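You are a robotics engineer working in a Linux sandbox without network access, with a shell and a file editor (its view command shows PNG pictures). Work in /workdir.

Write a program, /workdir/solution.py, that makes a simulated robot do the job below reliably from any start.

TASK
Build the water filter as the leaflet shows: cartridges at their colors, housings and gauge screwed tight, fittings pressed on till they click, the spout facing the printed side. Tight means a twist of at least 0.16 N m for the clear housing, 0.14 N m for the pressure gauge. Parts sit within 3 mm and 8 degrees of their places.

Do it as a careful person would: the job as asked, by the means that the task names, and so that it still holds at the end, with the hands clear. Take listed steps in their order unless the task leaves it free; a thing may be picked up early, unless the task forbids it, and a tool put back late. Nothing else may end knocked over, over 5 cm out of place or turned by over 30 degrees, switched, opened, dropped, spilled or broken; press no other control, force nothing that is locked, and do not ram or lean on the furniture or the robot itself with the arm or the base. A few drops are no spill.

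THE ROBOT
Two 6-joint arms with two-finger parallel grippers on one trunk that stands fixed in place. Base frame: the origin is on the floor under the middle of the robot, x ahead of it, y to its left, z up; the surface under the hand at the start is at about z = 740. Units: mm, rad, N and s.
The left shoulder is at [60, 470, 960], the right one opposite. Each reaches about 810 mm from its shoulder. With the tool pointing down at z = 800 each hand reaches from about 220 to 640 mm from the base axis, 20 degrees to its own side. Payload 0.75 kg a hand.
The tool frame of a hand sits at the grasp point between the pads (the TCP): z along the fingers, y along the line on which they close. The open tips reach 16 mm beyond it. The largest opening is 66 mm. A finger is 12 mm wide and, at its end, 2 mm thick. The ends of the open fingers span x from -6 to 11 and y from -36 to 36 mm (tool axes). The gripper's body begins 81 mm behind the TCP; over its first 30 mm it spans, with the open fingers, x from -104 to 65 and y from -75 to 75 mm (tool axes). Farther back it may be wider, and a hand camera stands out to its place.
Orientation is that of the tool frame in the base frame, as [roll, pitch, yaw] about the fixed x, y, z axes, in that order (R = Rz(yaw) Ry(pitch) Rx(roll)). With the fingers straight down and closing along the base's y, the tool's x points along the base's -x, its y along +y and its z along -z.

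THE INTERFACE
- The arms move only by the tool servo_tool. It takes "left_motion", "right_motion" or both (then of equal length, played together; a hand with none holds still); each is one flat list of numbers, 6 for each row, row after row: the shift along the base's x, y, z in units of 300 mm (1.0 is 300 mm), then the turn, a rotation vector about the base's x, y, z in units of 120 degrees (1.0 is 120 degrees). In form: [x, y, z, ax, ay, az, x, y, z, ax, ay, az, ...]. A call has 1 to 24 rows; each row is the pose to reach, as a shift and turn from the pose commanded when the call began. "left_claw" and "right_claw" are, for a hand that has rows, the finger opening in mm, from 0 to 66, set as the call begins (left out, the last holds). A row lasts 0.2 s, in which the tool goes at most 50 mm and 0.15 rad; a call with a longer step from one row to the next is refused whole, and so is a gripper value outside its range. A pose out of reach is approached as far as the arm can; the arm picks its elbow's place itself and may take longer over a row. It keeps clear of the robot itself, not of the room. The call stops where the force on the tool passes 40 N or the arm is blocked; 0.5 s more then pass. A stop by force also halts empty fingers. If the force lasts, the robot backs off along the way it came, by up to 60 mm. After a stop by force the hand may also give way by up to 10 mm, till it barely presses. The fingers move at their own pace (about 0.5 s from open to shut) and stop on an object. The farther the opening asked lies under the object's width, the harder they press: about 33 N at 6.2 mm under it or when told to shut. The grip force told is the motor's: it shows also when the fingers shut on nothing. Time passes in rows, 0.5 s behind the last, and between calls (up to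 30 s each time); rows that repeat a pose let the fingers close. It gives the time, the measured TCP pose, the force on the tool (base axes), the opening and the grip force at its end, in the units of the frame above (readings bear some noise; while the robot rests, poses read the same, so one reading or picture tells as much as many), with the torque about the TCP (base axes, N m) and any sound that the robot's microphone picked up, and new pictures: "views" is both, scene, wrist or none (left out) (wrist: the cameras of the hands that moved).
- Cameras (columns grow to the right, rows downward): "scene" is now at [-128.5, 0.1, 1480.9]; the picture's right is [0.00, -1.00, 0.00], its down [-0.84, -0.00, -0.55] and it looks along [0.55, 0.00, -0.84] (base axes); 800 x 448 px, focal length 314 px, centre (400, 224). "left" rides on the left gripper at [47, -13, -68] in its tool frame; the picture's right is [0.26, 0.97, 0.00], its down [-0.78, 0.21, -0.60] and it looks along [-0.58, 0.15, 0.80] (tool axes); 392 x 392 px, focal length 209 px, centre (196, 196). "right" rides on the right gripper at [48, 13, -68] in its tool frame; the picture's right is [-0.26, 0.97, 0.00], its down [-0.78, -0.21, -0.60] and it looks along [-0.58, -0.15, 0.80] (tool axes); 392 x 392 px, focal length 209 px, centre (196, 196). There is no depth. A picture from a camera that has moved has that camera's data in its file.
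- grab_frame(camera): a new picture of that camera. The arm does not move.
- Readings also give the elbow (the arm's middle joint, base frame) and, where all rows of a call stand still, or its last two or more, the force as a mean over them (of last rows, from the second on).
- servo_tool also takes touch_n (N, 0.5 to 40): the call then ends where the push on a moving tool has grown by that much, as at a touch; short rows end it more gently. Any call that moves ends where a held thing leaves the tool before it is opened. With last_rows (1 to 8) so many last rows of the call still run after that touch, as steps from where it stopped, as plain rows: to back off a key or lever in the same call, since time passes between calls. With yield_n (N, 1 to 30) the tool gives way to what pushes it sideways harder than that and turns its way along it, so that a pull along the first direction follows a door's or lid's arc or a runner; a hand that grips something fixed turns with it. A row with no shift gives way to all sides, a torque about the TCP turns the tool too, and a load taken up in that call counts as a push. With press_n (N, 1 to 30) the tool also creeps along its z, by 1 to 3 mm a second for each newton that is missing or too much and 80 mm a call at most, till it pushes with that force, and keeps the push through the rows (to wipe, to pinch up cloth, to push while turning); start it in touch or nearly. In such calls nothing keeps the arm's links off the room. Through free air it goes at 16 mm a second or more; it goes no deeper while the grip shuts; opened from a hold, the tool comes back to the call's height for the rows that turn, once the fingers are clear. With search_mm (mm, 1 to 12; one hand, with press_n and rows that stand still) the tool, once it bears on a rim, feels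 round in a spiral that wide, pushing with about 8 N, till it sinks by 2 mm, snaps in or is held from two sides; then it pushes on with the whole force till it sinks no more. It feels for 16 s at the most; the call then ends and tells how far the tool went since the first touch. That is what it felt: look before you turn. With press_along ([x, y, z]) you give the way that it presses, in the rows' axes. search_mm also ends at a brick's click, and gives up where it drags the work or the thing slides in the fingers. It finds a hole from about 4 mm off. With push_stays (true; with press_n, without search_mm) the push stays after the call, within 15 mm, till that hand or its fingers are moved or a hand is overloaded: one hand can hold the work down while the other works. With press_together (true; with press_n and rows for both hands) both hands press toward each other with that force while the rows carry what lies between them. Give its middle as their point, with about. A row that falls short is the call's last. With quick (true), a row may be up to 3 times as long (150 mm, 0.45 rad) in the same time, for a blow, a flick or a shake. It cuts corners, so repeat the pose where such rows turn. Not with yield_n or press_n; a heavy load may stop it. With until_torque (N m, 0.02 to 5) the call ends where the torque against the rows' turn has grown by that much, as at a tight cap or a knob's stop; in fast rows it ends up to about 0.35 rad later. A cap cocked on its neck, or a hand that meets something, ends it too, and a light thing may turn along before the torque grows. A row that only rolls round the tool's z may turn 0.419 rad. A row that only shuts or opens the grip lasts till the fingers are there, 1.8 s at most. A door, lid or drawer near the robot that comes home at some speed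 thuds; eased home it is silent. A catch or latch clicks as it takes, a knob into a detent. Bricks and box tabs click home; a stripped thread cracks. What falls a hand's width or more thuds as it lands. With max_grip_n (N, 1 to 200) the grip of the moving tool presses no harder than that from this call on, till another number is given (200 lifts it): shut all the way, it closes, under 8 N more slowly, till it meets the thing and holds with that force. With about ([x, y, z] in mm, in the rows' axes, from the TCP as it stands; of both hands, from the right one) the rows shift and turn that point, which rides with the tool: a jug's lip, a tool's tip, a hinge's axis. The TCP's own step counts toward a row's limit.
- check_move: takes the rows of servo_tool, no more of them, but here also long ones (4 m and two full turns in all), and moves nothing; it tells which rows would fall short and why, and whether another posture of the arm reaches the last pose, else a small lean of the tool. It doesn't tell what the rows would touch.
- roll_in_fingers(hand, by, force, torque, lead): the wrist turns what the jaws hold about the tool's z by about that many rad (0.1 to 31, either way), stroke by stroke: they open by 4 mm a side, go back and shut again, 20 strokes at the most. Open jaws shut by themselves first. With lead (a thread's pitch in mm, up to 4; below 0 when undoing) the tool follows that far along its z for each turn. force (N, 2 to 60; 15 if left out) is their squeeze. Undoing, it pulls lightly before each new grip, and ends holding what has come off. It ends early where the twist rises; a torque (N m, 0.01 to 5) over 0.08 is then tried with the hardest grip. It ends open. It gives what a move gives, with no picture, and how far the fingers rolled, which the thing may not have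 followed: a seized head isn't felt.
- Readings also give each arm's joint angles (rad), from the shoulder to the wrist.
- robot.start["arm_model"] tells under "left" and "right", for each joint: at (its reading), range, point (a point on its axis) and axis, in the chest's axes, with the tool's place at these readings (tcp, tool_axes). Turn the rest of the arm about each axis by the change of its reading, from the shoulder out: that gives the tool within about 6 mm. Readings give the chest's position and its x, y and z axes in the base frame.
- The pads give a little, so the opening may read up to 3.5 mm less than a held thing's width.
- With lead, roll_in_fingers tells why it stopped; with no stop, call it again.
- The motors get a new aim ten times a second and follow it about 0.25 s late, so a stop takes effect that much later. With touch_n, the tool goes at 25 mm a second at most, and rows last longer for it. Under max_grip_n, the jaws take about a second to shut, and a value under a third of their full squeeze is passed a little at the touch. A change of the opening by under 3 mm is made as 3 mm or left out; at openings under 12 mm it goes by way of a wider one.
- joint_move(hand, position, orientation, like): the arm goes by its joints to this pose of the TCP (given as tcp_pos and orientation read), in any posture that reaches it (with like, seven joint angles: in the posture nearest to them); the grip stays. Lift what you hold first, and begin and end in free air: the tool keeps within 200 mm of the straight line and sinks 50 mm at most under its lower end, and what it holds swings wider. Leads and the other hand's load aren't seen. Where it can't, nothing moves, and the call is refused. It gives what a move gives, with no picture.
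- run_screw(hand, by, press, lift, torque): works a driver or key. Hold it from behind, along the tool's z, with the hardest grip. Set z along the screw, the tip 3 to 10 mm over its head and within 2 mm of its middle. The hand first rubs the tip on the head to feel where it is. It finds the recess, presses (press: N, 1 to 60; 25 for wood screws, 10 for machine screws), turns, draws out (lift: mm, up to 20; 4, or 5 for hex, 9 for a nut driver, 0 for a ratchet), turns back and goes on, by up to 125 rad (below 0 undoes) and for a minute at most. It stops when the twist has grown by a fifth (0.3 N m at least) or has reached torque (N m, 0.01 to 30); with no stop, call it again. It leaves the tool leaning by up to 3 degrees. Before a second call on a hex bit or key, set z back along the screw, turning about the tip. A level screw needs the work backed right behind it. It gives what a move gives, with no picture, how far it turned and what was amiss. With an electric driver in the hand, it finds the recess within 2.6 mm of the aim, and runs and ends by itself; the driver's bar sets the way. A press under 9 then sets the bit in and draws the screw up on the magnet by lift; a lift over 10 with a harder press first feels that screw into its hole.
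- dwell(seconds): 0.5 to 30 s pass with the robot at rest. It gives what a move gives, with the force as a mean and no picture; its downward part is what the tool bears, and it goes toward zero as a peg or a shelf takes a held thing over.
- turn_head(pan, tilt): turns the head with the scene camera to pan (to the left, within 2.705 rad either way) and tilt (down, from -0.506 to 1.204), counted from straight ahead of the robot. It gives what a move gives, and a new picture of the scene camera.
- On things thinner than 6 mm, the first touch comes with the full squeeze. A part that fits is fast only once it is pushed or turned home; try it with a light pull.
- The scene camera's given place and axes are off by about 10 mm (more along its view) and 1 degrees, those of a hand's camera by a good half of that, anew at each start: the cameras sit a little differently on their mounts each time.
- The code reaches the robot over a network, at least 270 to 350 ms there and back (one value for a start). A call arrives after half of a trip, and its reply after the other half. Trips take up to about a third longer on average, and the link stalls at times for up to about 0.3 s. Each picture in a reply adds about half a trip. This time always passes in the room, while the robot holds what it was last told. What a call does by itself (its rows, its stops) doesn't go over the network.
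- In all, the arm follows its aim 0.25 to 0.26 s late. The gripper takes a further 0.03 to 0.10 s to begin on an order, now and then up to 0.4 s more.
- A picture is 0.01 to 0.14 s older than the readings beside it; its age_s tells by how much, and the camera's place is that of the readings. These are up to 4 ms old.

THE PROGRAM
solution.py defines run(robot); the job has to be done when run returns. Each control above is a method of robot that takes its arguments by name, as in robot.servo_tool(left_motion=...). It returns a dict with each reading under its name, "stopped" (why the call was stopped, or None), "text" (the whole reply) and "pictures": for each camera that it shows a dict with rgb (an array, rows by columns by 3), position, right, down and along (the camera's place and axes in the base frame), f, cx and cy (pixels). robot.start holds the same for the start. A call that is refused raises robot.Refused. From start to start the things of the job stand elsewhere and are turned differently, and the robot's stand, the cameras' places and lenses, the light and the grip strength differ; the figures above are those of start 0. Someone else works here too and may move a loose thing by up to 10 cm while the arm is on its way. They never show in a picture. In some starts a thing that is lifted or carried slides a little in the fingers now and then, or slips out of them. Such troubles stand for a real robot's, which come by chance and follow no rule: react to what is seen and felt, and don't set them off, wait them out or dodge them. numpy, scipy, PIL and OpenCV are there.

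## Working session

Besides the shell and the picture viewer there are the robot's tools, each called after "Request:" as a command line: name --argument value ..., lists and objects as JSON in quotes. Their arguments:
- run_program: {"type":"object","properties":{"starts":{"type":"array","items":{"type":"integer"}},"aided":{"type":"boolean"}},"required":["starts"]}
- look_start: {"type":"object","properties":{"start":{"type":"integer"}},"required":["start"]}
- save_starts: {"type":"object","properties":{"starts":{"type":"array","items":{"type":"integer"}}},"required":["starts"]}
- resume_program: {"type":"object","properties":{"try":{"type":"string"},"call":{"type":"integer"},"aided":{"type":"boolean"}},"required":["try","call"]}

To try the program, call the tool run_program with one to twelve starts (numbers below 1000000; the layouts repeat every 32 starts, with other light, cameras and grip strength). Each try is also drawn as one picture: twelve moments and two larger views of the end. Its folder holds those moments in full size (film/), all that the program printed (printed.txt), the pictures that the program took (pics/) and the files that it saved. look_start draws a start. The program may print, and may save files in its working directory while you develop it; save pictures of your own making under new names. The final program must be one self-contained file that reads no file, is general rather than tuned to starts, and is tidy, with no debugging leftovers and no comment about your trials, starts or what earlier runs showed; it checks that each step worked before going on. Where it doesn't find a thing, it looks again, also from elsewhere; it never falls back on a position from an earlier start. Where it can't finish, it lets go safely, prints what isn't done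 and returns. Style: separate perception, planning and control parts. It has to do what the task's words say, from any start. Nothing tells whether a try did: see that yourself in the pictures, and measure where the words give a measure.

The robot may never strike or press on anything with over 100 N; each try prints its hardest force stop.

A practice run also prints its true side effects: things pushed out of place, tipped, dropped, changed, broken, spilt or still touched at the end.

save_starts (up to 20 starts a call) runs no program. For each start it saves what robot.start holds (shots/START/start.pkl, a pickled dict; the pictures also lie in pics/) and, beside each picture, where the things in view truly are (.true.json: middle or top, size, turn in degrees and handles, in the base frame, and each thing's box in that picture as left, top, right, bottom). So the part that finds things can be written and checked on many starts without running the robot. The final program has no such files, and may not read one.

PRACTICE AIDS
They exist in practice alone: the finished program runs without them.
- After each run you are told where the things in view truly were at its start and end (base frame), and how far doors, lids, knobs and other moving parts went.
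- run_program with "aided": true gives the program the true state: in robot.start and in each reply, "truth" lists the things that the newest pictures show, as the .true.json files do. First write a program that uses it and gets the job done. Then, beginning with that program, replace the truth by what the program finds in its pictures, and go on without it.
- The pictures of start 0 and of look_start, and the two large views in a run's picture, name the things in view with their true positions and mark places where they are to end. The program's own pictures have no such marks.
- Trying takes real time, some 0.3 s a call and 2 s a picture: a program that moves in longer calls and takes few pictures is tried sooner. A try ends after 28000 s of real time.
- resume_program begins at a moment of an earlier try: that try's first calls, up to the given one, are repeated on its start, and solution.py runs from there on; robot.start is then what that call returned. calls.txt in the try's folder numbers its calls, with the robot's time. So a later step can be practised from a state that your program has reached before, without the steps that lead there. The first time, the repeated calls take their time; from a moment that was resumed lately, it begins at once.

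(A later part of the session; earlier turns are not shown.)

```bash
cd /workdir; cat src/50_job.py
```

```text
# ============================================================================================= job

PARKED = {hand: solve_arm(rot_z(side * 50 * DEG) @ pose(280, 0, 130) @ rot_y(np.pi)) for hand, side in zip(HANDS, (1, -1))}
SCREW_TORQUE = 0.36
# How deep a part has to be on before it is let go (mm), and how hard it is pushed to get there (N).
ENGAGEMENT = {SEAL: (5, 4), CAP: (2, 4), GAUGE: (4.5, 8), HOUSING: (98, 6), **{kind: (10, 6) for kind in CARTRIDGES}}
SCREW_GRIPS = {GAUGE: (PLATE_TOP + 37, 52.0), HOUSING: (PLATE_TOP + 125, MAX_OPENING)}


@dataclass
class Load:
    """A part in a hand, with its pose in the tool frame."""
    arm: Arm
    thing: Thing
    grasp: Grasp
    held: np.ndarray

    @property
    def pose(self):
        return self.arm.tool @ self.held

    @property
    def mouth(self):
        return self.held[:3, 3]

    def tool_for(self, part_pose):
        return part_pose @ inverse(self.held)

    def is_held(self):
        return -0.25 * self.grasp.width - 2 < self.arm.width - self.grasp.width < 4 and self.arm.width > 2.5


class Job:
    """Surveys the table, brings the base within reach and works through the leaflet, checking each step."""

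    def __init__(self, robot):
        self.link = Link(robot)
        self.world = World(robot.start)
        self.planner = Planner(self.world)
        self.arms = {hand: Arm(self.link, hand, self.world.calibration) for hand in HANDS}
        self.places = leaflet_steps()

    def run(self):
        if self.persist(self.survey, 3):
            self.persist(self.position_base, 5)
            for place in self.places:
                self.link.clicked = False
                if not self.persist(lambda: self.advance(place), 10) and place.part is None:
                    break
        self.recover()
        left = [str(place) for place in self.places if not place.done]
        print('Not done, or not surely: ' + ', '.join(left) if left else 'The filter is built.')

    def persist(self, step, mishaps):
        """Repeats a step until it tells that its aim is reached; False if that fails too often."""
        self.planner.restlessness = 0.0
        for _ in range(mishaps + 14):
            try:
                if step():
                    return True
            except TROUBLES as mishap:
                print('Mishap:', mishap)
                self.planner.restlessness += 0.5
                self.recover()
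                mishaps -= 1
                if not mishaps:
                    break
        return False

    def recover(self):
        """Lets go, draws both hands back and parks them."""
        for arm in self.arms.values():
            try:
                if not self.is_parked(arm):
                    arm.relax()
                    arm.open(min(arm.width + 12, MAX_OPENING))
                    arm.line(backed(arm.tool, 30))
            except TROUBLES as mishap:
                print('Could not draw back:', mishap)
            try:
                self.park(arm)
            except TROUBLES as mishap:
                print('Could not park:', mishap)

    # ---- getting about and looking

    def travel(self, arm, goal, opening=None, load=None):
        """Moves over everything to a posture, empty (setting the opening) or with a load."""
        if load is None:
            way = self.planner.route(arm.hand, arm.q, goal, self.planner.relief(), max(opening or 0, arm.width))
        else:
            way = self.planner.route(arm.hand, arm.q, goal, self.planner.relief(load.thing), arm.width,
                                     carry(load.held, load.thing.kind.skin))
        if way is None:
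            raise Mishap('there is no free way')
        arm.follow(way, claw=opening)

    @staticmethod
    def is_parked(arm):
        return np.abs(arm.q - PARKED[arm.hand]).max() < 0.1

    def park(self, arm):
        if not self.is_parked(arm):
            self.travel(arm, PARKED[arm.hand])
            arm.resync()

    def use(self, hand):
        """The arm of this hand, once the other is out of its way."""
        self.park(self.arms[HANDS[hand == HANDS[0]]])
        return self.arms[hand]

    def look(self, arm):
        return self.world.view(arm.photograph(), arm.hand)

    def look_from(self, hand, q):
        self.travel(self.use(hand), q, MAX_OPENING)
        return self.look(self.arms[hand])

    def views_of(self, point, distance, slant=0.0, count=1):
        """Pictures of a point from different sides; each is taken when it is asked for."""
        return (self.look_from(*outlook) for outlook in self.planner.outlooks(point, distance, slant, count))

    def look_at_base(self, arm):
        view = self.look(arm)
        if not self.world.find_base(view):
            raise Mishap('the base is not where it was')
        return view

    def overview(self):
        for arm in self.arms.values():
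            self.park(arm)
        view = self.world.view(self.link.overview(), 'scene')
        self.world.find_base(view)
        self.world.review(view)
        return view

    def survey(self):
        """Finds furniture, base and parts, and calibrates both arms by looking at the base."""
        world = self.world
        for arm in self.arms.values():
            self.park(arm)
        overview = self.link.overview()
        world.find_furniture(world.view(overview, 'scene'))
        if not world.find_base(world.view(overview, 'scene')):
            raise Mishap('the base is not in sight')
        world.review(world.view(overview, 'scene'))
        readings = {hand: [] for hand in HANDS}
        for hand in HANDS:
            for q in self.planner.calibration_postures(hand, self.planner.relief(), 6):
                self.travel(self.use(hand), q, MAX_OPENING)
                readings[hand].append(self.arms[hand].photograph())
        if min(world.calibrate(overview, readings).values()) < 4:
            raise Mishap('too few good views of the base')
        for thing in world.loose():
            thing.pose = None
        world.find_furniture(world.view(overview, 'scene'))
        world.review(world.view(overview, 'scene'))
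        for hand in HANDS:
            for reading in readings[hand]:
                world.inspect(world.view(reading, hand))
        return True

    def take_stock(self):
        """Checks where all loose parts are. While one is missing, the hands' cameras search the table, then the base."""
        world, overview = self.world, self.overview()
        self.confirm(overview)
        for side, (x, y) in product((1, -1), ((620, 380), (620, 110), (330, 110), (330, 380))):
            for view in self.views_of(np.array([x, side * y, TABLE_Z]), 320) if world.missing() else []:
                world.inspect(view)
                world.discover(view, (x, side * y), 260)
                self.confirm()
        for x in (-100, 0, 100):
            if world.missing() and world.tumbled:
                point = carry(world.base.pose, (x, 0, BOSS_TOP))
                views = list(filter(world.find_base, self.views_of(point, 250, 25 * DEG, 2)))
                for thing in world.missing() if len(views) > 1 else []:
                    world.identify(views, thing, point)
        if world.missing():
            world.refuted.clear()
            world.tumbled = True

    def confirm(self, overview=None):
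        """Looks closely at each part that has only been guessed; for a wrong guess the overview may offer another."""
        world = self.world
        for _ in range(3 + len(world.doubtful())):
            for thing in world.doubtful()[:1]:
                if not self.examine(thing):
                    world.disprove(thing)
                    if overview:
                        world.discover(overview, *WORK_AREA)
        for thing in world.doubtful():
            thing.pose = None

    def examine(self, thing):
        """Looks down on a part, from two sides if it may lie askew; tells whether it is there.

        The gauge is looked at aslant, as its dial hides its body from straight above.
        """
        world, point = self.world, carry(thing.pose, thing.kind.middle)
        slant = 25 * DEG if thing.kind is GAUGE else 15 * DEG * world.tumbled
        views = list(self.views_of(point, 260, slant, 1 + world.tumbled))
        if len(views) > 1:
            return world.identify(views, thing, point)
        if not views or not world.refine(views[0], thing, UNCONFIRMED):
            return False
        world.inspect(views[0])
        return True

    # ---- picking and putting

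    def plan(self, things, place, clearing):
        """The part that is easiest to move, and its move."""
        postures = {hand: arm.q for hand, arm in self.arms.items()}
        moves = [(thing, self.planner.transfer(thing, place, postures, clearing)) for thing in things]
        return min([item for item in moves if item[1] is not None], key=lambda item: item[1].cost, default=(None, None))

    def scout(self, thing, move):
        """Looks at a part from near where the hand is to take it; failing that, from above."""
        world = self.world
        lookout = self.planner.lookout(move.hand, thing.pose @ move.turn @ move.grasp.tool, thing)
        if lookout is not None:
            view = self.look_from(move.hand, lookout)
            if world.refine(view, thing, thing.doubt) or world.refine(view, thing, 60):
                return world.inspect(view)
        if not self.examine(thing):
            thing.pose = None
            raise Mishap(f'the {thing.kind.name} is not where it was')

    def close_on(self, arm, T, grasp):
        """Goes in from hovering and grips; gives the pose aimed at, which is higher if the fingertips touch down early."""
        arm.settle(raised(backed(T, HOVER), 4), PAD, 1.0, 4)
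        arm.line(raised(T, 4), 6)
        left = arm.glide(T, PAD)
        if left > 4:
            raise Mishap('the fingers met something')
        T = raised(T, left + 2) if left > 0.6 else T
        arm.settle(T, PAD, 0.9, 3)
        arm.grip(grasp.force)
        return T

    def pick(self, thing, move):
        """Takes a part. The last look from hovering can be a poor one; after several mishaps, the scouting has to do."""
        arm, grasp, before = self.use(move.hand), move.grasp, thing.pose
        self.travel(arm, arm.posture(raised(backed(before @ move.turn @ grasp.tool, HOVER), 4)), grasp.opening)
        there = self.world.refine(self.look(arm), thing, 5) or self.planner.restlessness >= 1
        if not there or (np.abs(between(before, thing.pose)) > np.repeat((12, 0.25), 3)).any():
            thing.doubt = UNCONFIRMED
            raise Mishap(f'the {thing.kind.name} is not where it was')
        T = self.close_on(arm, thing.pose @ move.turn @ grasp.tool, grasp)
        off = between(arm.tool @ pose(*PAD), T @ pose(*PAD)) * (1, 0, 1, 0, 1, not thing.kind.round)
        load = Load(arm, thing, grasp, pose(*PAD) @ twist(off) @ pose(*-PAD) @ inverse(grasp.tool))
        if not load.is_held():
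            thing.doubt = UNCONFIRMED
            raise Mishap(f'the fingers missed the {thing.kind.name}')
        return load

    @staticmethod
    def draw_out(load):
        """Draws a part out from under the edge of the robot's platform, so that it can be lifted."""
        way = CLEAR_OF_PLATFORM - carry(load.pose, load.thing.kind.vertices)[:, 0].min()
        if way > 0:
            load.arm.line(pose(way, 0, 3) @ load.arm.tool, 5)

    def check_load(self, load, view):
        """Makes sure that the part is still held, and measures how it sits in the fingers if the view shows that."""
        if not load.is_held():
            raise Mishap(f'the {load.thing.kind.name} slipped away')
        load.thing.pose = load.pose
        fit = self.world.measure_held(view, load.thing, load.arm.tool @ pose(*PAD))
        if fit is not None:
            load.thing.pose, load.held = fit.pose, inverse(load.arm.tool) @ fit.pose

    def put_down(self, load, target, rest):
        arm, thing = load.arm, load.thing
        self.travel(arm, arm.posture(raised(load.tool_for(target), 20)), load=load)
        self.check_load(load, self.look(arm))
        T = load.tool_for(target)
        arm.line(raised(T, 6), 5)
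        arm.settle(raised(T, 6), PAD, 1.2, 4)
        arm.glide(raised(T, -2), PAD, 2.5, 3)
        spot = load.pose @ inverse(thing.kind.rests[rest])
        thing.pose, thing.rest, thing.doubt = on_table(*spot[:2, 3], heading(spot)) @ thing.kind.rests[rest], rest, 5.0
        self.let_go(arm, load.grasp.opening)

    @staticmethod
    def let_go(arm, opening):
        arm.relax()
        arm.open(opening)
        arm.line(backed(arm.tool, HOVER), 8)

    def shift(self, things, place, clearing=None, depth=2):
        """Moves one of the parts one step toward its place, or else something that keeps the hands from them."""
        thing, move = self.plan(things, place, clearing)
        if move is not None:
            self.scout(thing, move)
            thing, move = self.plan([thing], place, clearing)
        if move is None:
            for thing in things if depth else []:
                obstacle, base = self.planner.obstacle(thing), clearing.base if clearing else self.world.base.pose
                if obstacle is not None:
                    area = [(drum(170, 0, 1, 'mask'), thing.spot)] + (clearing.pieces if clearing else built(base, self.places))
                    return self.shift([obstacle], self.place_of(obstacle), Clearing(area, base), depth - 1)
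            for thing in things:
                thing.doubt = UNCONFIRMED
            raise Mishap(f'no hand can take the {place.kind.name}')
        load = self.pick(thing, move)
        try:
            self.draw_out(load)
            if move.rest is None:
                self.insert(load, place, inverse(self.world.base.pose @ place.mount(place.release)) @ move.target)
            else:
                self.put_down(load, move.target, move.rest)
        except TROUBLES:
            if thing.mount is None:
                self.get_rid_of(load)
            raise

    def get_rid_of(self, load):
        """After a mishap, puts down what the hand still holds; a part that is not put down has to be looked for."""
        arm, thing = load.arm, load.thing
        for _ in range(3):
            refuge = load.is_held() and self.planner.refuge(arm.hand, arm.q, thing, load.held, load.grasp.opening)
            try:
                if refuge:
                    return self.put_down(load, *refuge)
            except TROUBLES as mishap:
                print('Mishap:', mishap)
                self.planner.restlessness += 0.5
        thing.pose, self.world.tumbled = None, True

    # ---- the base

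    def position_base(self):
        """Drags the base to where the hands can work on it and makes room around it; tells whether all stands well."""
        self.take_stock()
        drags = ((way, blockers, self.planner.base_grasp(way, blockers)) for way, blockers in self.planner.base_drags(self.places))
        way, blockers, hold = next((drag for drag in drags if drag[2] is not None), ([self.world.base.pose], [], None))
        blockers += self.planner.hemmed_in(way[-1], self.places)
        if blockers:
            area = [(BASE.solids[0], T) for T in way] + built(way[-1], self.places)
            self.shift(blockers[:1], self.place_of(blockers[0]), Clearing(area, way[-1]))
        elif hold is not None:
            self.drag(way, *hold)
        return hold is None and not blockers

    def place_of(self, thing):
        return next(place for place in self.places if place.kind is thing.kind and place.part is None)

    def drag(self, way, hand, grasp):
        world, arm = self.world, self.use(hand)
        self.travel(arm, arm.posture(raised(backed(world.base.pose @ grasp.tool, HOVER), 4)), MAX_OPENING)
        self.look_at_base(arm)
        if length(between(way[0], world.base.pose)[:2]) > 10:
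            raise Mishap('the base is not where it was')
        self.close_on(arm, world.base.pose @ grasp.tool, grasp)
        held = inverse(arm.tool) @ world.base.pose
        if abs(arm.width - grasp.width) > 5:
            raise Mishap('the fingers missed the base')
        try:
            arm.haul([blend(A, B, share) @ inverse(held) for A, B in zip(way, way[1:]) for share in (0.5, 1)])
        finally:
            world.move_base(8, 5, arm.tool @ held)
        self.let_go(arm, MAX_OPENING)

    # ---- building

    def advance(self, place):
        """Does the next thing that the place needs; tells whether it is done."""
        place.fixed |= place.fixing == 'press' and self.link.clicked
        if place.part is None:
            self.fetch(place)
        elif not place.seen:
            self.verify(place)
        elif place.kind is SPOUT and not (place.pressed and abs(place.turn_left) < 3 * DEG):
            self.true_up(place)
        elif place.fixing == 'press':
            self.press_with_fingertips(place)
        else:
            self.screw(place)
        return place.done

    def fetch(self, place):
        """Moves a part toward its place; one that is caught askew comes first."""
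        self.take_stock()
        things = self.world.loose(place.kind)
        if not things:
            raise Mishap(f'no {place.kind.name} is in sight')
        self.shift([thing for thing in things if thing.rest is None] or things, place)

    def opening_of(self, place, view=None):
        """The pose of a part that just meets its place; a cartridge that it goes over is measured first."""
        T = self.world.base.pose @ place.mount(place.entry)
        if place.kind in (CAP, HOUSING):
            under = next(other for other in self.places if other.xy == place.xy and other.kind in CARTRIDGES)
            T[:2, 3] = self.world.centre_of(view if place.kind is CAP else None, under)[:2]
        return T

    def insert(self, load, place, turn):
        """Brings the part onto its port or post, presses a fitting on, and lets go."""
        arm = load.arm
        self.travel(arm, arm.posture(raised(load.tool_for(self.opening_of(place) @ turn), 15)), load=load)
        for offset in ((0, 0), (0, 0), (0, 0), (1.3, 0), (0, 1.3), (-1.3, 0), (0, -1.3)):
            T = pose(*offset) @ load.tool_for(self.opening_of(place, self.look_with(load)) @ turn)
            if length(arm.error(T, load.mouth)[:2]) > 12:
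                self.travel(arm, arm.posture(raised(T, 15)), load=load)
            elif self.engage(load, place, turn, T):
                break
        else:
            raise Mishap(f'the {place} does not go on')
        for _ in range(3):
            twisted = between(load.pose, self.world.base.pose @ place.seat)[5]
            if place.kind is ELBOW and abs(twisted) > 2.5 * DEG and not self.link.clicked:
                self.swivel(arm, load.held, twisted)
                self.look_with(load)
        place.part, load.thing.mount = load.thing, place.seat
        self.world.move_base(0, 0)
        if place.fixing == 'press' and place.kind is not SPOUT:
            self.press(arm, load.mouth, 30, 32)
        self.let_go(arm, load.grasp.opening)

    @staticmethod
    def swivel(arm, held, turn):
        """Turns a part that stands loose on its port; `held` is its pose in the tool frame."""
        way = arm.tool @ held @ rot_z(turn * np.linspace(0.2, 1, 5)) @ inverse(held)
        if abs(turn) > 6 * DEG:
            arm.follow([arm.posture(T) for T in way])
        arm.settle(way[-1], held[:3, 3], 0.4, 5)

    def true_up(self, place):
        """Grips the spout, which stands loose on its port, and turns it; once it faces nearly right, tries to press it on."""
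        world, found = self.world, self.planner.swivelling(place)
        if found is None:
            raise Mishap(f'no hand reaches the {place}')
        arm, grasp, mount, turn = self.use(found[0]), *found[1:]
        self.travel(arm, arm.posture(raised(backed(world.base.pose @ mount @ grasp.tool, HOVER), 4)), grasp.opening)
        self.look_at_base(arm)
        place.seen, held = False, inverse(grasp.tool)
        self.close_on(arm, world.base.pose @ mount @ grasp.tool, grasp)
        self.swivel(arm, held, turn)
        if abs(place.turn_left) <= 6 * DEG and not place.pressed:
            place.pressed = True
            self.press(arm, held[:3, 3], 30, 32, 3)
        self.let_go(arm, grasp.opening)

    def engage(self, load, place, turn, T):
        """Lowers the part, which meets its place with the tool at T. If it does not go on, lifts it and gives False."""
        arm, (depth, push) = load.arm, ENGAGEMENT.get(place.kind, (6, 9))
        arm.line(raised(T, 12), 5)
        arm.settle(raised(T, 12), load.mouth, 1.5, 3)
        if arm.enter(T, load.mouth, 4, push) < 2:
            if place.release < place.entry - 4:
                T = load.tool_for(self.world.base.pose @ place.mount(place.release) @ turn)
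                arm.glide(T, load.mouth, 5 if place.kind is HOUSING else 3, push)
            if self.link.clicked:
                return True
            self.look_with(load)
            if load.pose[2, 3] < TABLE_Z + place.entry - depth:
                return True
        arm.line(raised(arm.tool, max(0, place.entry + TABLE_Z + 15 - load.pose[2, 3])), 6)
        return False

    def look_with(self, load):
        """Measures the base, and the part in the hand."""
        load.thing.pose = load.pose
        view = self.look_at_base(load.arm)
        self.check_load(load, view)
        return view

    def verify(self, place):
        """Makes sure by sight that the part sits on its place. If it is seen askew or elsewhere, it is loose again."""
        world, thing, views = self.world, place.part, []
        at_hand = [self.look(arm) for arm in self.arms.values() if not self.is_parked(arm) and place.kind is not SPOUT]
        point = carry(world.base.pose @ place.seat, thing.kind.middle)
        for view in filter(world.find_base, chain(at_hand, self.views_of(point, 200, 35 * DEG, 2))):
            place.seen = world.sits(view, place)
            if place.seen:
                return
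            views.append(view)
        if len(views) > 1 and not place.fixed:
            thing.pose, thing.mount, world.tumbled = None, None, True
            if not world.caught(views[-2:], place):
                self.take_stock()
            if thing.pose is not None:
                place.part = None
        if place.part is not None:
            world.seat(place)
        raise Mishap(f'the {place} does not sit well')

    def press(self, arm, point, most, most_read=np.inf, most_slide=8.0):
        """Pushes down ever harder until it clicks, or the hand slides. A leaning hand pushes a little along itself.

        The soft wrist gives way meanwhile; that is steered against, as it would turn the part.
        """
        q, start, steering = arm.q, arm.tool, np.zeros(6)
        for force in np.arange(6, most + 1, 3):
            error = arm.error(start, point)
            if self.link.clicked or length(error[:3]) > most_slide or length(arm.read('ft_force')) > most_read:
                break
            steering[3:] += np.linalg.solve(jacobian(q)[3:, 3:], error[3:])
            try:
                arm.send([arm.strain(q, force * np.r_[0.4 * start[:2, 2], -1], point) + steering] * 2)
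            except Overload:
                break

    def press_with_fingertips(self, place):
        thing, (tools, opening) = place.part, pushes_of(place.kind)
        found = self.planner.best_way(thing.pose @ tools[:, None], opening, self.planner.relief(thing), lean_weight=3.0)
        if found is None:
            raise Mishap(f'no hand reaches the {place}')
        arm, tool = self.use(found[0]), tools[found[1]]
        self.travel(arm, arm.posture(raised(backed(thing.pose @ tool, HOVER), 8)), opening)
        self.look_at_base(arm)
        T = thing.pose @ tool
        arm.settle(raised(backed(T, HOVER), 8), FINGERTIP, 1.0, 4)
        arm.line(raised(T, 8), 6)
        arm.settle(raised(T, 8), FINGERTIP, 1.0, 4)
        place.seen = False
        arm.open(0.6 * opening)
        arm.enter(T, FINGERTIP, 6, 4)
        self.press(arm, FINGERTIP, 39)
        arm.relax()
        arm.open(opening)
        arm.line(raised(arm.tool, 4))
        arm.line(backed(arm.tool, HOVER), 8)
        if not self.link.clicked:
            raise Mishap(f'the {place} does not click')

    def screw(self, place):
        """Turns the part on, stroke by stroke, until it is tight."""
        world, thing = self.world, place.part
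        height, opening = SCREW_GRIPS[thing.kind]
        found = self.planner.screwing(carry(world.base.pose, (*place.xy, height)), opening, self.planner.relief(thing))
        if found is None:
            raise Mishap(f'no hand can turn the {place}')
        arm, first, last = self.use(found[0]), *found[1:]

        def stance(z, roll):
            return np.r_[arm.posture(pose(*carry(world.base.pose, (*place.xy, z))) @ rot_y(np.pi))[:5], roll]

        def bear_down(force):
            arm.send([arm.strain(stance(arm.tool[2, 3] - TABLE_Z, arm.q[5]), (0, 0, -force), TCP)])

        self.travel(arm, stance(height + HOVER, first), opening)
        self.look_at_base(arm)
        T = world.calibration.tool(arm.hand, stance(height, first))
        arm.settle(raised(T, HOVER), TCP, 1.0, 4)
        place.seen = False
        arm.line(T, 6)
        for _ in range(int(5.5 * 2 * np.pi / (last - first)) + 2):
            arm.settle(T, TCP)
            arm.grip(20)
            if abs(arm.width - 2 * thing.kind.radius) > 5:
                raise Mishap(f'the fingers missed the {place}')
            while arm.q[5] < last - 0.1:
                bear_down(3)
                if not arm.roll(min(60 * DEG, last - arm.q[5]), 0.15, until_torque=0.15):
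                    bear_down(8)
                    place.fixed = self.tighten(arm)
                    if place.fixed:
                        arm.open(opening)
                        arm.line(raised(T @ rot_z(arm.q[5] - first), HOVER), 8)
                        return
            arm.relax()
            arm.open(opening)
            arm.roll(first - arm.command[5], 0.39)
        raise Mishap(f'the {place} does not get tight')

    @staticmethod
    def tighten(arm):
        """Raises the twist well over what counts as tight; False if the part just turns on."""
        start = arm.q[5]
        arm.grip(200)
        while arm.twisting() < SCREW_TORQUE and arm.q[5] < min(start + 20 * DEG, JOINT_HIGH[5] - 4 * DEG):
            arm.roll((SCREW_TORQUE - arm.twisting()) / STIFFNESS[5] + 0.4 * DEG, 0.02)
        return arm.twisting() > 0.75 * SCREW_TORQUE


def run(robot):
    Job(robot).run()
```

```bash
cd /workdir; cat src/24_world.py; cat dbg.txt; cat build.py
```

```text
UNCONFIRMED = 25.0
WORK_AREA = (500, 50), 700
SLIPS = [(pivot, sag, 0) for sag in (0, 6) for pivot in (0, 6, -6, 14, -14, 24, -24, 36, -36)]
ROLLS = [(0, 0, roll) for roll in (12, -12, 24, -24)]


class World:
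    """What is known of the table and the things on it."""

    def __init__(self, start):
        self.calibration = Calibration(start)
        self.table = Thing(TABLE)
        self.leaflet = Thing(LEAFLET)
        self.base = Thing(BASE)
        self.parts = [Thing(kind) for kind in PARTS]
        self.refuted = []
        self.tumbled = False
        self.wood = {}

    def loose(self, kind=None):
        return [thing for thing in self.parts if thing.mount is None and thing.pose is not None and kind in (None, thing.kind)]

    def missing(self, kind=None):
        return [thing for thing in self.parts if thing.pose is None and kind in (None, thing.kind)]

    def doubtful(self):
        return [thing for thing in self.loose() if thing.doubt >= UNCONFIRMED]

    def pieces(self, without=()):
        things = [self.base, self.leaflet, *self.parts]
        return [piece for thing in things if thing.pose is not None and thing not in without for piece in thing.pieces]

    def lies_on_table(self, points, margin):
        return (np.abs(carry(inverse(self.table.pose), points)[..., :2]) < TABLE.vertices.max(0)[:2] - margin).all(-1)

    def view(self, reading, camera):
        """The picture of a reading, with the camera's true pose and the table's colour in it."""
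        picture, screens = reading['pictures'][camera], [(PLATFORM, np.eye(4))]
        if camera in HANDS:
            q = joint_reading(reading, camera)
            screens += [(solid, self.calibration.tool(camera, q)) for solid in finger_solids(reading[camera + '_gripper_width'])]
            view = View(picture, lambda: self.calibration.camera(camera, q), screens)
        else:
            view = View(picture, lambda: self.calibration.scene_camera(picture), screens)
        view.ignore(view.mask(screens, 2))
        top = self.table.pieces if self.table.pose is not None else [(box((350, 700), (-450, 450), (-1, 0), 'wood'), on_table(0, 0))]
        bare = view.mask(top) & ~view.mask(screens + self.pieces(), 4)
        if bare.sum() > 15000 or camera not in self.wood:
            self.wood[camera] = np.median(view.colours[bare if bare.any() else view.cover > 0], 0)
        view.wood = self.wood[camera]
        return view

    # ---- furniture, base and calibration

    def find_furniture(self, view):
        """Finds the leaflet and the table in an overview."""
        flat = spread((40, 40, 0.1), (0.01, 0.01, 5))
        found = view.search(LEAFLET, (730, 50), 300, yaws=np.arange(-40, 41, 4) * DEG)
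        self.leaflet.pose = view.fit(LEAFLET.solids, found[0][2], flat).pose
        _, spot = max((view.slide(TABLE, 0, on_table(610, 0, yaw), 50) for yaw in np.arange(-20, 21, 2) * DEG),
                      key=lambda item: item[0])
        self.table.pose = view.fit(TABLE.solids, spot, flat, self.leaflet.pieces + view.screens,
                                   reaches=(24, 16, 10, 5, 3)).pose

    def move_base(self, shift, turn, spot=None):
        """The base may have moved by about that much (mm, degrees), maybe to a known spot."""
        self.calibration.loosen_base(shift, turn, spot)
        self.base.pose = self.calibration.base
        for thing in self.parts:
            if thing.mount is not None:
                thing.pose = self.base.pose @ thing.mount

    def observe_base(self, view, least_share, **options):
        fit = self.calibration.observe(view, BASE.solids, lambda: inverse(view.locate()) @ self.calibration.base,
                                       spread(0.3, 0.1), least_share, others=self.pieces([self.base]) + view.screens, **options)
        self.move_base(0, 0)
        return fit is not None

    def search_base(self, view, centre, radius, yaws=None):
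        """The spot at which the base, with what is built on it, fits the picture best."""
        mounted = [solid.moved(thing.mount) for thing in self.parts if thing.mount is not None for solid in thing.kind.solids]
        built = Kind(BASE.name, BASE.solids + mounted, round=False)
        spots = [spot @ turn for _, _, spot in view.search(built, centre, radius, yaws=yaws)[:4]
                 for turn in [np.eye(4)] + [rot_z(np.pi)] * (yaws is None)]
        fits = [view.fit(built.solids, spot, spread((10, 10, 3), (1, 1, 4)), view.screens) for spot in spots]
        best = max(fits, key=lambda fit: fit.share, default=None)
        return None if best is None else on_table(*best.pose[:2, 3], heading(best.pose))

    def find_base(self, view):
        """Measures the base where it is believed to be; failing that, searches the picture for it."""
        if self.base.pose is not None:
            self.move_base(1, 0.4)
            if self.observe_base(view, 0.7, tries=3):
                return True
        before = self.calibration.state.copy(), self.calibration.covariance.copy()
        spot = self.search_base(view, (450, 50) if self.base.pose is None else self.base.pose[:2, 3], 200)
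        if spot is None:
            return False
        self.move_base(10, 4, spot)
        if self.observe_base(view, 0.6, tries=3):
            return True
        self.calibration.state, self.calibration.covariance = before
        self.move_base(0, 0)
        return False

    def calibrate(self, overview, readings):
        """Learns the errors of arms and cameras from an overview and each hand's pictures; tells how many were of use."""
        calibration, used = self.calibration, {}
        for rough in (True, False):
            calibration.forget()
            self.observe_base(self.view(overview, 'scene'), 0.6)
            for hand, series in readings.items():
                view = self.view(series[0], hand)
                view.image = np.mean([self.view(reading, hand).image for reading in series], 0)
                calibration.observe(view, finger_solids(series[0][hand + '_gripper_width']),
                                    lambda: inverse(calibration.mount(hand)), spread(0.1, 0.15), 0.6,
                                    reaches=(20, 14, 10, 6, 4, 2.5), tries=12, enough=0.95)
            for hand, series in readings.items():
                used[hand] = 0
                for reading in series:
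                    view = self.view(reading, hand)
                    found = view.search(BASE, self.base.pose[:2, 3], 50,
                                        yaws=heading(self.base.pose) + np.array([-5, 0, 5]) * DEG) if rough else []
                    used[hand] += self.observe_base(view, 0.78, start=found[0][2] if found else None, tries=8,
                                                    reaches=(14, 10, 6, 4, 2.5) if rough else (5, 3, 2))
        return used

    # ---- parts

    def may_lie(self, kind, point):
        """Whether such a part may be at this point: on the table, within reach, not under the leaflet, not disproved."""
        x, y, _ = carry(inverse(self.leaflet.pose), point)
        return (self.lies_on_table(point, 5) and (x < 15 or abs(y) > 222)
                and min(length(point[:2] - shoulder[:2, 3]) for shoulder in SHOULDER.values()) < 790
                and not any(kind is other and length(point[:2] - xy) < 25 for other, xy in self.refuted))

    def discover(self, view, centre, radius):
        """Looks for the parts whose places are not known, among the pixels that nothing else explains."""
        cover = view.cover.copy()
        view.ignore(view.mask(self.pieces(), 1))
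        for least in (0.62, 0.45, 0.33):
            for kind in dict.fromkeys(thing.kind for thing in self.missing()):
                for thing in self.missing(kind):
                    found = view.search(kind, centre, radius, None, self.tumbled, lambda point: self.may_lie(kind, point))
                    if not found or found[0][0] < least:
                        break
                    _, thing.rest, spot = found[0]
                    thing.pose, thing.doubt = spot @ kind.rests[thing.rest], UNCONFIRMED
                    view.ignore(view.mask(thing.pieces, 1))
        view.restore(cover)

    def disprove(self, thing):
        """The part is not where it was believed to be."""
        if thing.doubt >= UNCONFIRMED:
            self.refuted.append((thing.kind, thing.spot[:2, 3]))
        thing.pose = None

    def exposure(self, view, thing):
        """The share of the thing that the view should show."""
        points = carry(thing.pose, thing.kind.vertices[::7] * 0.9 + 0.1 * thing.kind.vertices.mean(0))
        pieces = [(solid, view.local(T)) for solid, T in thing.pieces + view.screens + self.pieces([thing])]
        pixels = view.pixel(points)
        return np.mean(view.contains(pixels, 3) & (view.first_hits(pieces, pixels) < len(thing.pieces)))

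    def review(self, view):
        """Checks in an overview that the loose parts are still in their places, and looks for those that are not."""
        gone = [thing for thing in self.loose() if thing.rest is not None and self.exposure(view, thing) > 0.8
                and view.slide(thing.kind, thing.rest, thing.spot, 4)[0] < thing.kind.least_score(thing.rest)
                and self.fit_resting(view, thing, thing.rest, thing.spot).share < thing.kind.least_share + 0.2]
        for thing in gone:
            thing.pose = None
        self.discover(view, *WORK_AREA)

    def inspect(self, view, reach=380):
        """Measures the loose parts that a hand's camera sees well and that are not known as exactly yet."""
        for thing in self.loose():
            distance = length(view.camera[:3, 3] - thing.pose[:3, 3])
            if distance < min(reach, 120 * thing.doubt) and self.exposure(view, thing) > 0.8:
                self.refine(view, thing, thing.doubt)

    def right_end(self, view, thing, T):
        """1 if the end that faces the camera looks as it should with the part at T, -1 if like the other one, else 0."""
        kind, sight = thing.kind, carry(inverse(T), view.camera[:3, 3])
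        if not (self.tumbled and kind.hollow) or abs(sight[2]) < 0.4 * length(sight):
            return 0
        angles, z = np.linspace(0, 2 * np.pi, 16, endpoint=False), kind.solids[0].vertices[:, 2].max() * (sight[2] > 0)
        pixels = view.pixel(carry(T, [(r * np.cos(a), r * np.sin(a), z) for r in kind.hollow[:2] for a in angles]))
        pieces = [(solid, view.local(place)) for solid, place in [(kind.solids[0], T)] + self.pieces([thing]) + view.screens]
        seen = (view.contains(pixels) & (view.first_hits(pieces, pixels) == 0)).reshape(2, -1).all(0)
        if seen.sum() < 6:
            return 0
        first, second = view.colours[tuple(np.rint(pixels).clip(0, view.size - 1).astype(int).T[::-1])][:, 0].reshape(2, -1)
        return 1 if (np.mean((second - first)[seen]) > kind.hollow[2]) == (sight[2] < 0) else -1

    def fit(self, views, thing, solids, expected, covariance, **options):
        others = self.pieces([thing])
        return fit_outline([(view, others + view.screens) for view in views], solids, expected, covariance, **options)

    def fit_resting(self, view, thing, rest, spot):
        """The spot of a thing that rests on the table, by its outline."""
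        resting = thing.kind.rests[rest]
        turns = len(thing.kind.yaws(resting)) > 1
        return self.fit([view], thing, [solid.moved(resting) for solid in thing.kind.look(rest)], spot,
                        spread((5, 5, 0.3), (0.3, 0.3, 12 if turns else 0.01)), tries=2)

    @staticmethod
    def convinces(thing, score, rest, fit):
        """The poorer the colours and the shorter the outline, the plainer it has to be; less will do where nothing moved."""
        kind, unmoved = thing.kind, (np.abs(between(thing.spot, fit.pose)) < np.repeat((2.5, 5 * DEG), 3)).all()
        least = kind.least_share + np.clip(kind.least_score(rest) - score, -0.12, 0.12) + 0.02 * max(0, 20 - fit.points)
        return fit.points >= 12 and fit.share >= max(0.36, least - 0.15 * (unmoved and thing.doubt < UNCONFIRMED))

    def refine(self, view, thing, radius):
        """Finds the thing near where it is believed to be and measures it."""
        if thing.rest is None:
            return self.measure(view, thing, spread(1.5, 3))
        kind, cover = thing.kind, view.cover.copy()
        view.ignore(view.mask([(solid, T) for solid, T in self.pieces([thing])
                               if length(carry(T, solid.vertices.mean(0))[:2] - thing.spot[:2, 3]) > 10], 1))
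        score, spot = view.slide(kind, thing.rest, thing.spot, 4)
        found = [(score, thing.rest, spot)]
        if radius >= UNCONFIRMED:
            found = view.search(kind, thing.spot[:2, 3], radius, tumbled=self.tumbled)[:6]
        found = [item for item in found if item[0] > max(kind.least_score(item[1]), found[0][0] - 0.12)]
        view.restore(cover)
        fits = [(score, rest, self.fit_resting(view, thing, rest, spot))
                for score, rest, spot in found + [(score, thing.rest, thing.spot)]]
        fits = [(score + fit.share - 0.05 * (rest != thing.rest), rest, fit.pose) for score, rest, fit in fits
                if self.convinces(thing, score, rest, fit)]
        if not fits:
            return False
        _, rest, spot = max(fits, key=lambda item: item[0])
        if self.right_end(view, thing, spot @ kind.rests[rest]) < 0:
            rest, spot = (2, 1, 0)[rest], spot @ rot_z(np.pi)
            spot = self.fit_resting(view, thing, rest, spot).pose
        thing.pose, thing.rest = on_table(*spot[:2, 3], heading(spot)) @ kind.rests[rest], rest
        thing.doubt = length(view.camera[:3, 3] - spot[:3, 3]) / 150
        return True

    def askew(self, views, thing, point, seeds=()):
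        """The best fit of a part that lies anyhow near a point or near one of the seed poses."""
        kind, dice = thing.kind, np.random.default_rng(0)
        solids, centred = kind.look(not seeds), pose(*-kind.middle)
        for view in views:
            view.discount(self.pieces([thing]))
        turns = [rot_z(yaw) @ rest for rest in kind.rests for yaw in kind.yaws(rest)[::1 + (kind.height > 50)]]
        turns = [frame(turn[:3, :3], point) for turn in turns] + [pose(*point) @ twist(np.r_[0, 0, 0, turn])
                                                                  for turn in dice.normal(0, 1.3, (40, 3))]
        guesses = [match_in_space(views, solids, turn @ centred, kind.middle, 70) for turn in turns]
        for blur in (18, 12, 7):
            guesses = sorted(guesses, key=lambda item: -item[0])[:8]
            guesses += [match_in_space(views, solids, T @ pose(*kind.middle) @ twist(np.r_[0, 0, 0, turn]) @ centred, kind.middle, 12)
                        for _, T in guesses for turn in dice.normal(0, blur * DEG, (5, 3))]
        for view in views:
            view.restore(view.cover)
        doubt = covariance_at(centred, spread(4, (12, 12, 0.01 if kind.round else 12)))
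        fits = [self.fit(views, thing, solids, T, doubt)
                for T in [T for _, T in sorted(guesses, key=lambda item: -item[0])[:10]] + list(seeds)]
        fits = [fit for fit in fits if carry(fit.pose, kind.vertices)[:, 2].min() > TABLE_Z - 3]
        return max(fits, key=lambda fit: fit.share * min(1, fit.points / 40), default=Fit(None, None, 0.0, 0))

    def identify(self, views, thing, point, seeds=()):
        """Finds a tumbled part near a point: resting on the table if that explains all views, or else askew."""
        kind, resting = thing.kind, 0.0
        if thing.pose is not None and thing.rest is not None and self.refine(views[0], thing, UNCONFIRMED):
            resting = self.fit(views, thing, kind.look(thing.rest), thing.pose, spread(0.7, 0.7)).share
        if resting < kind.least_share + 0.25:
            fit = self.askew(views, thing, point, seeds)
            if fit.points >= 30 and fit.share > max(resting, kind.least_share) + 0.1:
                if resting == 0 or length(carry(fit.pose, kind.middle) - carry(thing.pose, kind.middle)) > 9:
                    wrong = sum(self.right_end(view, thing, fit.pose) for view in views) < 0
                    if wrong:
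                        fit = self.fit(views, thing, kind.solids, kind.flipped(fit.pose), spread((2, 2, 6), (4, 4, 0.01)), tries=6)
                    thing.pose, thing.rest, thing.doubt = fit.pose, None, 3.0
                return True
        return resting >= kind.least_share - 0.1

    def measure(self, view, thing, covariance, turns=(0,)):
        """Measures a part by its outline, trying it at these turns; False if it is not about where expected."""
        fit = max((self.fit([view], thing, thing.kind.solids, thing.pose @ rot_z(turn), covariance, tries=4) for turn in turns),
                  key=lambda fit: fit.points * (1 - 0.45 / max(fit.share, 0.01)))
        if fit.share < thing.kind.least_share or fit.points < 12:
            return False
        thing.pose = fit.pose
        if thing.mount is not None:
            thing.mount = inverse(self.base.pose) @ fit.pose
        return True

    def seat(self, place):
        """Takes the part to be on its seat."""
        place.part.pose, place.part.mount = self.base.pose @ place.seat, place.seat

    def centre_of(self, view, place):
        """The middle of a part that stands upright, with some play, on its post."""
        if view is not None:
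            self.seat(place)
            self.measure(view, place.part, spread((0.6, 0.6, 0.3), (0.1, 0.1, 0.01)))
        return carry(place.part.pose, place.kind.middle)

    def sits(self, view, place):
        """Whether the view shows the part on its seat. A spout that is not pressed on yet may face any way."""
        thing, play = place.part, bool(place.fixing) and not place.fixed
        swivels = play and thing.kind is SPOUT
        self.seat(place)
        if not self.measure(view, thing, spread((0.6, 0.6, 2), (2, 2, 0.01 if thing.kind.round else 8)),
                            np.arange(0, 360, 15 if swivels else 360) * DEG):
            return False
        error = between(place.seat, thing.mount @ rot_z(place.turn_left * swivels))
        low, high = (PLATE_TOP - place.lodge - 4, 5) if play else (-2.5, 2.5)
        return length(error[:2]) < 2.5 and low < error[2] < high and length(error[3:]) < 7.5 * DEG

    def caught(self, views, place):
        """Looks for a part that hangs too high or askew on its place, or lies beside it."""
        seeds = [self.base.pose @ place.mount(z) @ twist(np.r_[0, 0, 0, tilt, 0] * DEG)
                 for z in np.arange(place.entry + 2, place.lodge, -8) for tilt in ((0, 0), (14, 0), (-14, 0), (0, 14), (0, -14))]
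        return self.identify(views, place.part, carry(self.base.pose @ place.seat, place.kind.middle), seeds)

    def measure_held(self, view, thing, pads):
        """The pose of a part in the fingers; that it slid or turned is believed only if that fits clearly better."""
        held, solids = inverse(pads) @ thing.pose, thing.kind.solids
        best = self.fit([view], thing, solids, thing.pose, covariance_at(held, spread((0.8, 0.3, 0.8), (0.5, 0.7, 1))))
        to_beat, points = best.share + 0.1, 0.9 * best.points
        for pivot, sag, roll in SLIPS + ROLLS * (thing.kind is ELBOW):
            if to_beat > 0.97:
                break
            fit = self.fit([view], thing, solids, raised(pads, -sag) @ rot_y(pivot * DEG) @ held @ rot_z(roll * DEG),
                           covariance_at(held, spread((2, 0.3, 2.5), (0.7, 4, 2))), reaches=(12, 8, 5, 3, 2.5))
            if fit.share > to_beat and fit.points > points:
                best, to_beat, points = fit, fit.share + 0.02, 0.9 * fit.points
        return best if best.share >= thing.kind.least_share and best.points >= 12 else None


# ---------------- DEBUG TAIL
import pickle as _pk, time as _tm, traceback as _tb, os as _os, builtins as _bi
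np.set_printoptions(precision=1, suppress=True, linewidth=200)
_OUT = None
def wrapped(angle): return (angle + np.pi) % (2 * np.pi) - np.pi
def say(*a): _bi.print(*a, file=_OUT, flush=True)
_NAMES = {'blue cap': 'blue centering cap', 'spout': 'chrome spout'}
_S = dict(job=None, n=0, truth=[], pic=0, t0=0)
def _truth(kind, p):
    T = [t for t in _S['truth'] if t['name'] == _NAMES.get(kind.name, kind.name)]
    return min(T, key=lambda t: length(np.array(t['centre']) - p)) if T else None
def _terr(kind, T):
    c = carry(T, (0, 0, kind.height / 2)); t = _truth(kind, c)
    if t is None or length(np.array(t['centre']) - c) > 60: return 'notruth'
    b = _truth(BASE, c)
    yaw = ' Tyaw %.0f' % ((t['yaw'] - b['yaw'] + 180) % 360 - 180) if b and not kind.round else ''
    return 'est-true %s tilt %s/%.0f' % (c - t['centre'] - _S.get('off', 0), t.get('tilt'), np.arccos(np.clip(T[2, 2], -1, 1)) / DEG) + yaw
def _wrap(cls, name, after=None, before=None):
    f = getattr(cls, name)
    def g(*a, **k):
        if before: before(*a, **k)
        r = f(*a, **k)
        if after: after(r, *a, **k)
        return r
    setattr(cls, name, staticmethod(g) if isinstance(cls.__dict__[name], staticmethod) else g)
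def _state():
    w = _S['job'].world; c = w.calibration
    return dict(cal=(c.state.copy(), c.covariance.copy(), c.mounts), table=w.table.pose, leaflet=w.leaflet.pose, base=w.base.pose,
                parts=[(t.pose, t.rest, t.doubt, None if t.mount is None else t.mount.copy()) for t in w.parts], wood=dict(w.wood), tumbled=w.tumbled)
def _call(r, link, control, **k):
    _S['n'] += 1
    if r.get('truth'): _S['truth'] = r['truth']
    if r.get('heard'): say('      heard', r['heard'])
    if r.get('stopped'): say('      STOP', r['stopped'][:90])
    if 'out of reach' in r['text']: say('      REACH', [l for l in r['text'].split('\n') if 'out of reach' in l])
    if r.get('pictures') and _S['job']:
        _S['pic'] += 1; _pk.dump((r, _state()), open('p%03d.pkl' % _S['pic'], 'wb'))
_wrap(Link, 'call', _call)
def _sent(r, a, *x, **k):
    with open('c.txt', 'a') as f: _bi.print(_S['n'], a.hand[0], *(a.command / DEG).round(3), *(a.q / DEG).round(3), *a.read('ft_force'), *a.read('wrist_torque'), a.width, file=f)
_wrap(Arm, 'send', _sent)
def _at(): return '[%d p%d %.0fs]' % (_S['n'], _S['pic'], _tm.time() - _S['t0'])
def _fs(f): return 'FAIL' if f is None else 'share %.2f n%d' % (f.share, f.points)
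_wrap(World, 'refine', lambda r, w, v, t, rad: say('    refine p%d' % _S['pic'], t.kind.name, 'r%.0f' % rad, 'ok' if r else 'FAIL', _fs(max(_S['fits'], key=lambda f: f.share)), t.spot[:2, 3], 'rest', t.rest, _terr(t.kind, t.pose)), lambda *a: _S.update(fits=[]))
_wrap(World, 'measure', lambda r, w, v, t, *c: say('    measure p%d' % _S['pic'], t.kind.name, 'ok' if r else 'FAIL', _fs(max(_S['fits'], key=lambda f: f.points * (1 - .45 / max(f.share, .01)))), '%s %s' % (between(_S['mp'], t.pose) / np.repeat((1, DEG), 3), _terr(t.kind, t.pose))), lambda w, v, t, *c: _S.update(mp=t.pose, fits=[]))
_wrap(World, 'sits', lambda r, w, v, p: say('    sits', r, _at()))
_wrap(World, 'askew', lambda r, w, v, t, *a: say('    askew p%d' % _S['pic'], t.kind.name, _fs(r), '' if r.pose is None else '%s %s' % (carry(r.pose, t.kind.middle), _terr(t.kind, r.pose))))
_wrap(World, 'identify', lambda r, w, v, t, *a: say('    identify', t.kind.name, r, t.rest, _at()))
_wrap(Job, 'take_stock', lambda r, j: j.world.missing() and say('  STOCK missing', [t.kind.name for t in j.world.missing()], _at()))
_wrap(World, 'measure_held', lambda r, w, v, t, c: say('    held p%d' % _S['pic'], t.kind.name, _fs(r), '' if r is None else '%s %s' % (between(t.pose, r.pose) / np.repeat((1, DEG), 3), _terr(t.kind, r.pose))))
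def _ob(w, *a, **k): _S['b'] = w.calibration.base
def _oa(r, w, v, *a, **k):
    t = _truth(BASE, w.base.pose[:3, 3]); b = w.base.pose
    if r and t and length(v.camera[:3, 3] - b[:3, 3]) < 500: _S['off'] = np.r_[b[:2, 3] - t['centre'][:2], 0]
    if not _S.get('quiet'): say('    base p%d' % _S['pic'], _fs(_S.get('fit')) if r else 'FAIL ' + _fs(_S.get('fit')), 'moved', between(_S['b'], b)[[0, 1, 5]] / (1, 1, DEG), '' if t is None else 'est-true %s %.1f' % (b[:2, 3] - t['centre'][:2], wrapped(heading(b) - t['yaw'] * DEG) / DEG))
_wrap(World, 'observe_base', _oa, _ob)
_fo = fit_outline
def fit_outline(*a, **k): _S['fit'] = _fo(*a, **k); _S['fits'] = _S.get('fits', [])[-40:] + [_S['fit']]; return _S['fit']
_wrap(World, 'calibrate', lambda r, *a: (_S.update(quiet=0), say('  calibrated', r, _at())), lambda *a: _S.update(quiet=1))
def _db(w, *a): _S['miss'] = w.missing()
_wrap(World, 'discover', lambda r, w, *a: _S['miss'] and say('    discover p%d' % _S['pic'], [(t.kind.name, None if t.pose is None else t.spot[:2, 3].round().tolist()) for t in _S['miss']] if len(_S['miss']) < 9 else [t.kind.name for t in w.missing()]), _db)
def _mv(j, t, m):
    T = t.pose @ m.turn @ m.grasp.tool
    say('  pick', t.kind.name, m.hand, 'cost %.1f' % m.cost, 'grasp', grasps_of(t.kind).index(m.grasp), 'w', m.grasp.width, 'lean %.0f>%.0f' % (lean(T) / DEG, lean(m.target @ m.grasp.tool) / DEG), 'to', m.target[:2, 3], 'rest', m.rest, _at())
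_wrap(Job, 'pick', None, _mv)
_wrap(Job, 'close_on', lambda r, j, a, T, g: say('    gripped w %.1f err' % a.width, a.error(T, PAD) / np.repeat((1, DEG), 3), 'q', (a.q / DEG).round(), _at()))
def _snap(j, p):
    say('STEP', p, 'part' if p.part else '', 'seen' * int(p.seen), 'fixed' * int(p.fixed), _at())
    _pk.dump((_state(), [(None if q.part is None else j.world.parts.index(q.part), q.fixed, q.seen) for q in j.places], {h: (a.command, a.bias, a.drag) for h, a in j.arms.items()}), open('s%d.pkl' % _S['n'], 'wb'))
_wrap(Job, 'advance', None, _snap)
_wrap(Job, 'drag', lambda r, j, way, h, g: say('    dragged', between(way[-1], j.world.base.pose) / np.repeat((1, DEG), 3), _at()), lambda j, way, h, g: say('  drag', h, way[0][:2, 3], way[-1][:2, 3], 'turn %.0f' % (wrapped(heading(way[-1]) - heading(way[0])) / DEG), 'lean %.0f' % (lean(g.tool) / DEG), _at()))
_wrap(Arm, 'enter', lambda r, a, T, p, *d: say('    enter left %.1f' % r, a.error(T, p) / np.repeat((1, DEG), 3), 'F %.1f' % a.bearing(), 'q', (a.q / DEG).round(), _at()))
_wrap(Arm, 'glide', lambda r, a, T, p, *x: say('    glide left %.1f' % r, a.error(T, p) / np.repeat((1, DEG), 3), 'F %.1f' % a.bearing(), _at()))
_wrap(Job, 'press', lambda r, j, a, *x: say('    press', j.link.clicked, 'dz %.1f F %.1f' % (a.tool[2, 3] - _S['z'], a.bearing()), 'ft', a.read('ft_force'), _at()), lambda j, a, *x: _S.update(z=a.tool[2, 3]))
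_wrap(Job, 'tighten', lambda r, a: say('    tighten', r, 'tw %.2f' % a.twisting(), 'M', a.read('wrist_torque')[2], 'turn %.1f' % ((a.q[5] - _S['z']) / DEG), 'total %.2f' % (_S.pop('roll', 0) / 2 / np.pi), _at()), lambda a: _S.update(z=a.q[5]))
_wrap(Arm, 'roll', lambda r, a, ang, *x, **k: k and _S.update(roll=_S.get('roll', 0) + a.q[5] - _S['q6']), lambda a, *x, **k: _S.update(q6=a.q[5]))
def print(*a):
    say('!!', *a, _at()); _bi.print(*a)
    if isinstance(a[-1], Exception) and not isinstance(a[-1], Mishap): say(_tb.format_exc()); _bi.print('EXCEPTION')
def run(robot):
    global _OUT
    _OUT = open('t.txt', 'w'); _S['t0'] = _tm.time()
    try:
        job = _S['job'] = MAKE(robot)
        SETUP(job)
        job.run()
    except Exception:
        say(_tb.format_exc()); _bi.print('CRASH')
def SETUP(job): pass

def MAKE(robot): return Job(robot)
def _resumed(robot, file):
    d = _pk.load(open('/workdir/runs/' + file, 'rb'))
    st = d[1] if '/p' in file else d[0]
    W = World.__new__(World); c = W.calibration = Calibration.__new__(Calibration); c.state, c.covariance, c.mounts = st['cal']
    W.table = Thing(TABLE, st['table']); W.leaflet = Thing(LEAFLET, st['leaflet']); W.base = Thing(BASE, st['base']); W.refuted = []; W.wood = st['wood']; W.tumbled = st.get('tumbled', False)
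    W.parts = [Thing(k, *p) for k, p in zip(PARTS, st['parts'])]
    init = World.__init__; World.__init__ = lambda self, start: self.__dict__.update(W.__dict__)
    job = Job(robot); World.__init__ = init
    if '/s' in file:
        for p, (i, *f) in zip(job.places, d[1]): p.part, p.fixed, p.seen = None if i is None else job.world.parts[i], bool(f[0] and p.fixing), f[-1]
        for h, a in job.arms.items(): a.bias, a.drag = d[2][h][1:]
        job.survey = lambda: True
    return job
import glob,sys
src=''.join(open(f).read() for f in sorted(glob.glob('/workdir/src/*.py')))
open('/workdir/wf.py','w').write(src)
if 'final' in sys.argv: open('/workdir/solution.py','w').write(src)
if 'dbg' in sys.argv: open('/workdir/solution.py','w').write(src+open('/workdir/dbg.txt').read()+''.join(open(f).read() for f in sys.argv[2:]))
```

```bash
cd /workdir; ls runs | sed 's/_start/ /' | awk '$1>=34{a[$1]=a[$1]" "$2"("$2%32")"} END{for(k in a) print k, a[k]}' | sort; cat ed.py; cat t81.py
```

```text
034  14(14)
035  10(10) 17(17) 19(19) 21(21) 23(23) 27(27) 28(28) 4(4) 7(7) 9(9)
036  27(27)
037  18(18) 19(19) 20(20) 22(22) 23(23) 24(24) 25(25) 26(26) 29(29) 30(30) 31(31) 9(9)
038  50(18) 51(19) 52(20) 54(22) 56(24) 57(25) 58(26) 61(29) 62(30) 63(31)
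039  33(1) 34(2) 35(3) 37(5) 38(6) 40(8) 43(11) 44(12) 45(13) 47(15) 48(16) 82(18)
040  34(2) 82(18)
041  34(2)
042  32(0) 33(1) 35(3) 37(5) 38(6) 40(8) 43(11) 44(12) 45(13) 47(15) 48(16) 82(18)
043  32(0) 33(1) 35(3) 37(5) 38(6) 40(8) 43(11) 44(12) 45(13) 47(15) 48(16) 82(18)
044  33(1) 35(3) 37(5) 38(6) 40(8) 44(12) 47(15) 48(16) 50(18) 51(19)
def sub(f,a,b,n=1):
    f='/workdir/src/'+f; s=open(f).read(); assert s.count(a)>=1,(f,a); open(f,'w').write(s.replace(a,b,n))
def span(f,a,b,new):
    f='/workdir/src/'+f; s=open(f).read(); i=s.index(a); j=s.index(b,i) if b else len(s); open(f,'w').write(s[:i]+new+s[j:])
import glob,re,sys
for d in sorted(sum((glob.glob('runs/%s_*'%r) for r in sys.argv[1:]),[])):
    L=open(d+'/t.txt').read().split('\n'); I=[i for i,l in enumerate(L) if l.startswith('STEP spout part')]
    if not I: continue
    out=[];kind=''
    for l in L[I[0]:]:
        if 'measure p' in l and 'spout ok' in l:
            y=l.split(']')[0].split()[-1]; t=l.split('Tyaw')[-1].strip() if 'Tyaw' in l else '?'; out.append('%s(%s)'%(y,t))
        if 'gripped' in l: kind='G'
        if 'enter left' in l: kind='F'
        if 'STOP' in l: out.append('STOP')
        if l.startswith('    press'): out.append('%s%s[%s,%s]'%(kind,'+' if 'True' in l else '-',l.split()[3],l.split()[5]))
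    print(d[5:],' '.join(out))
```

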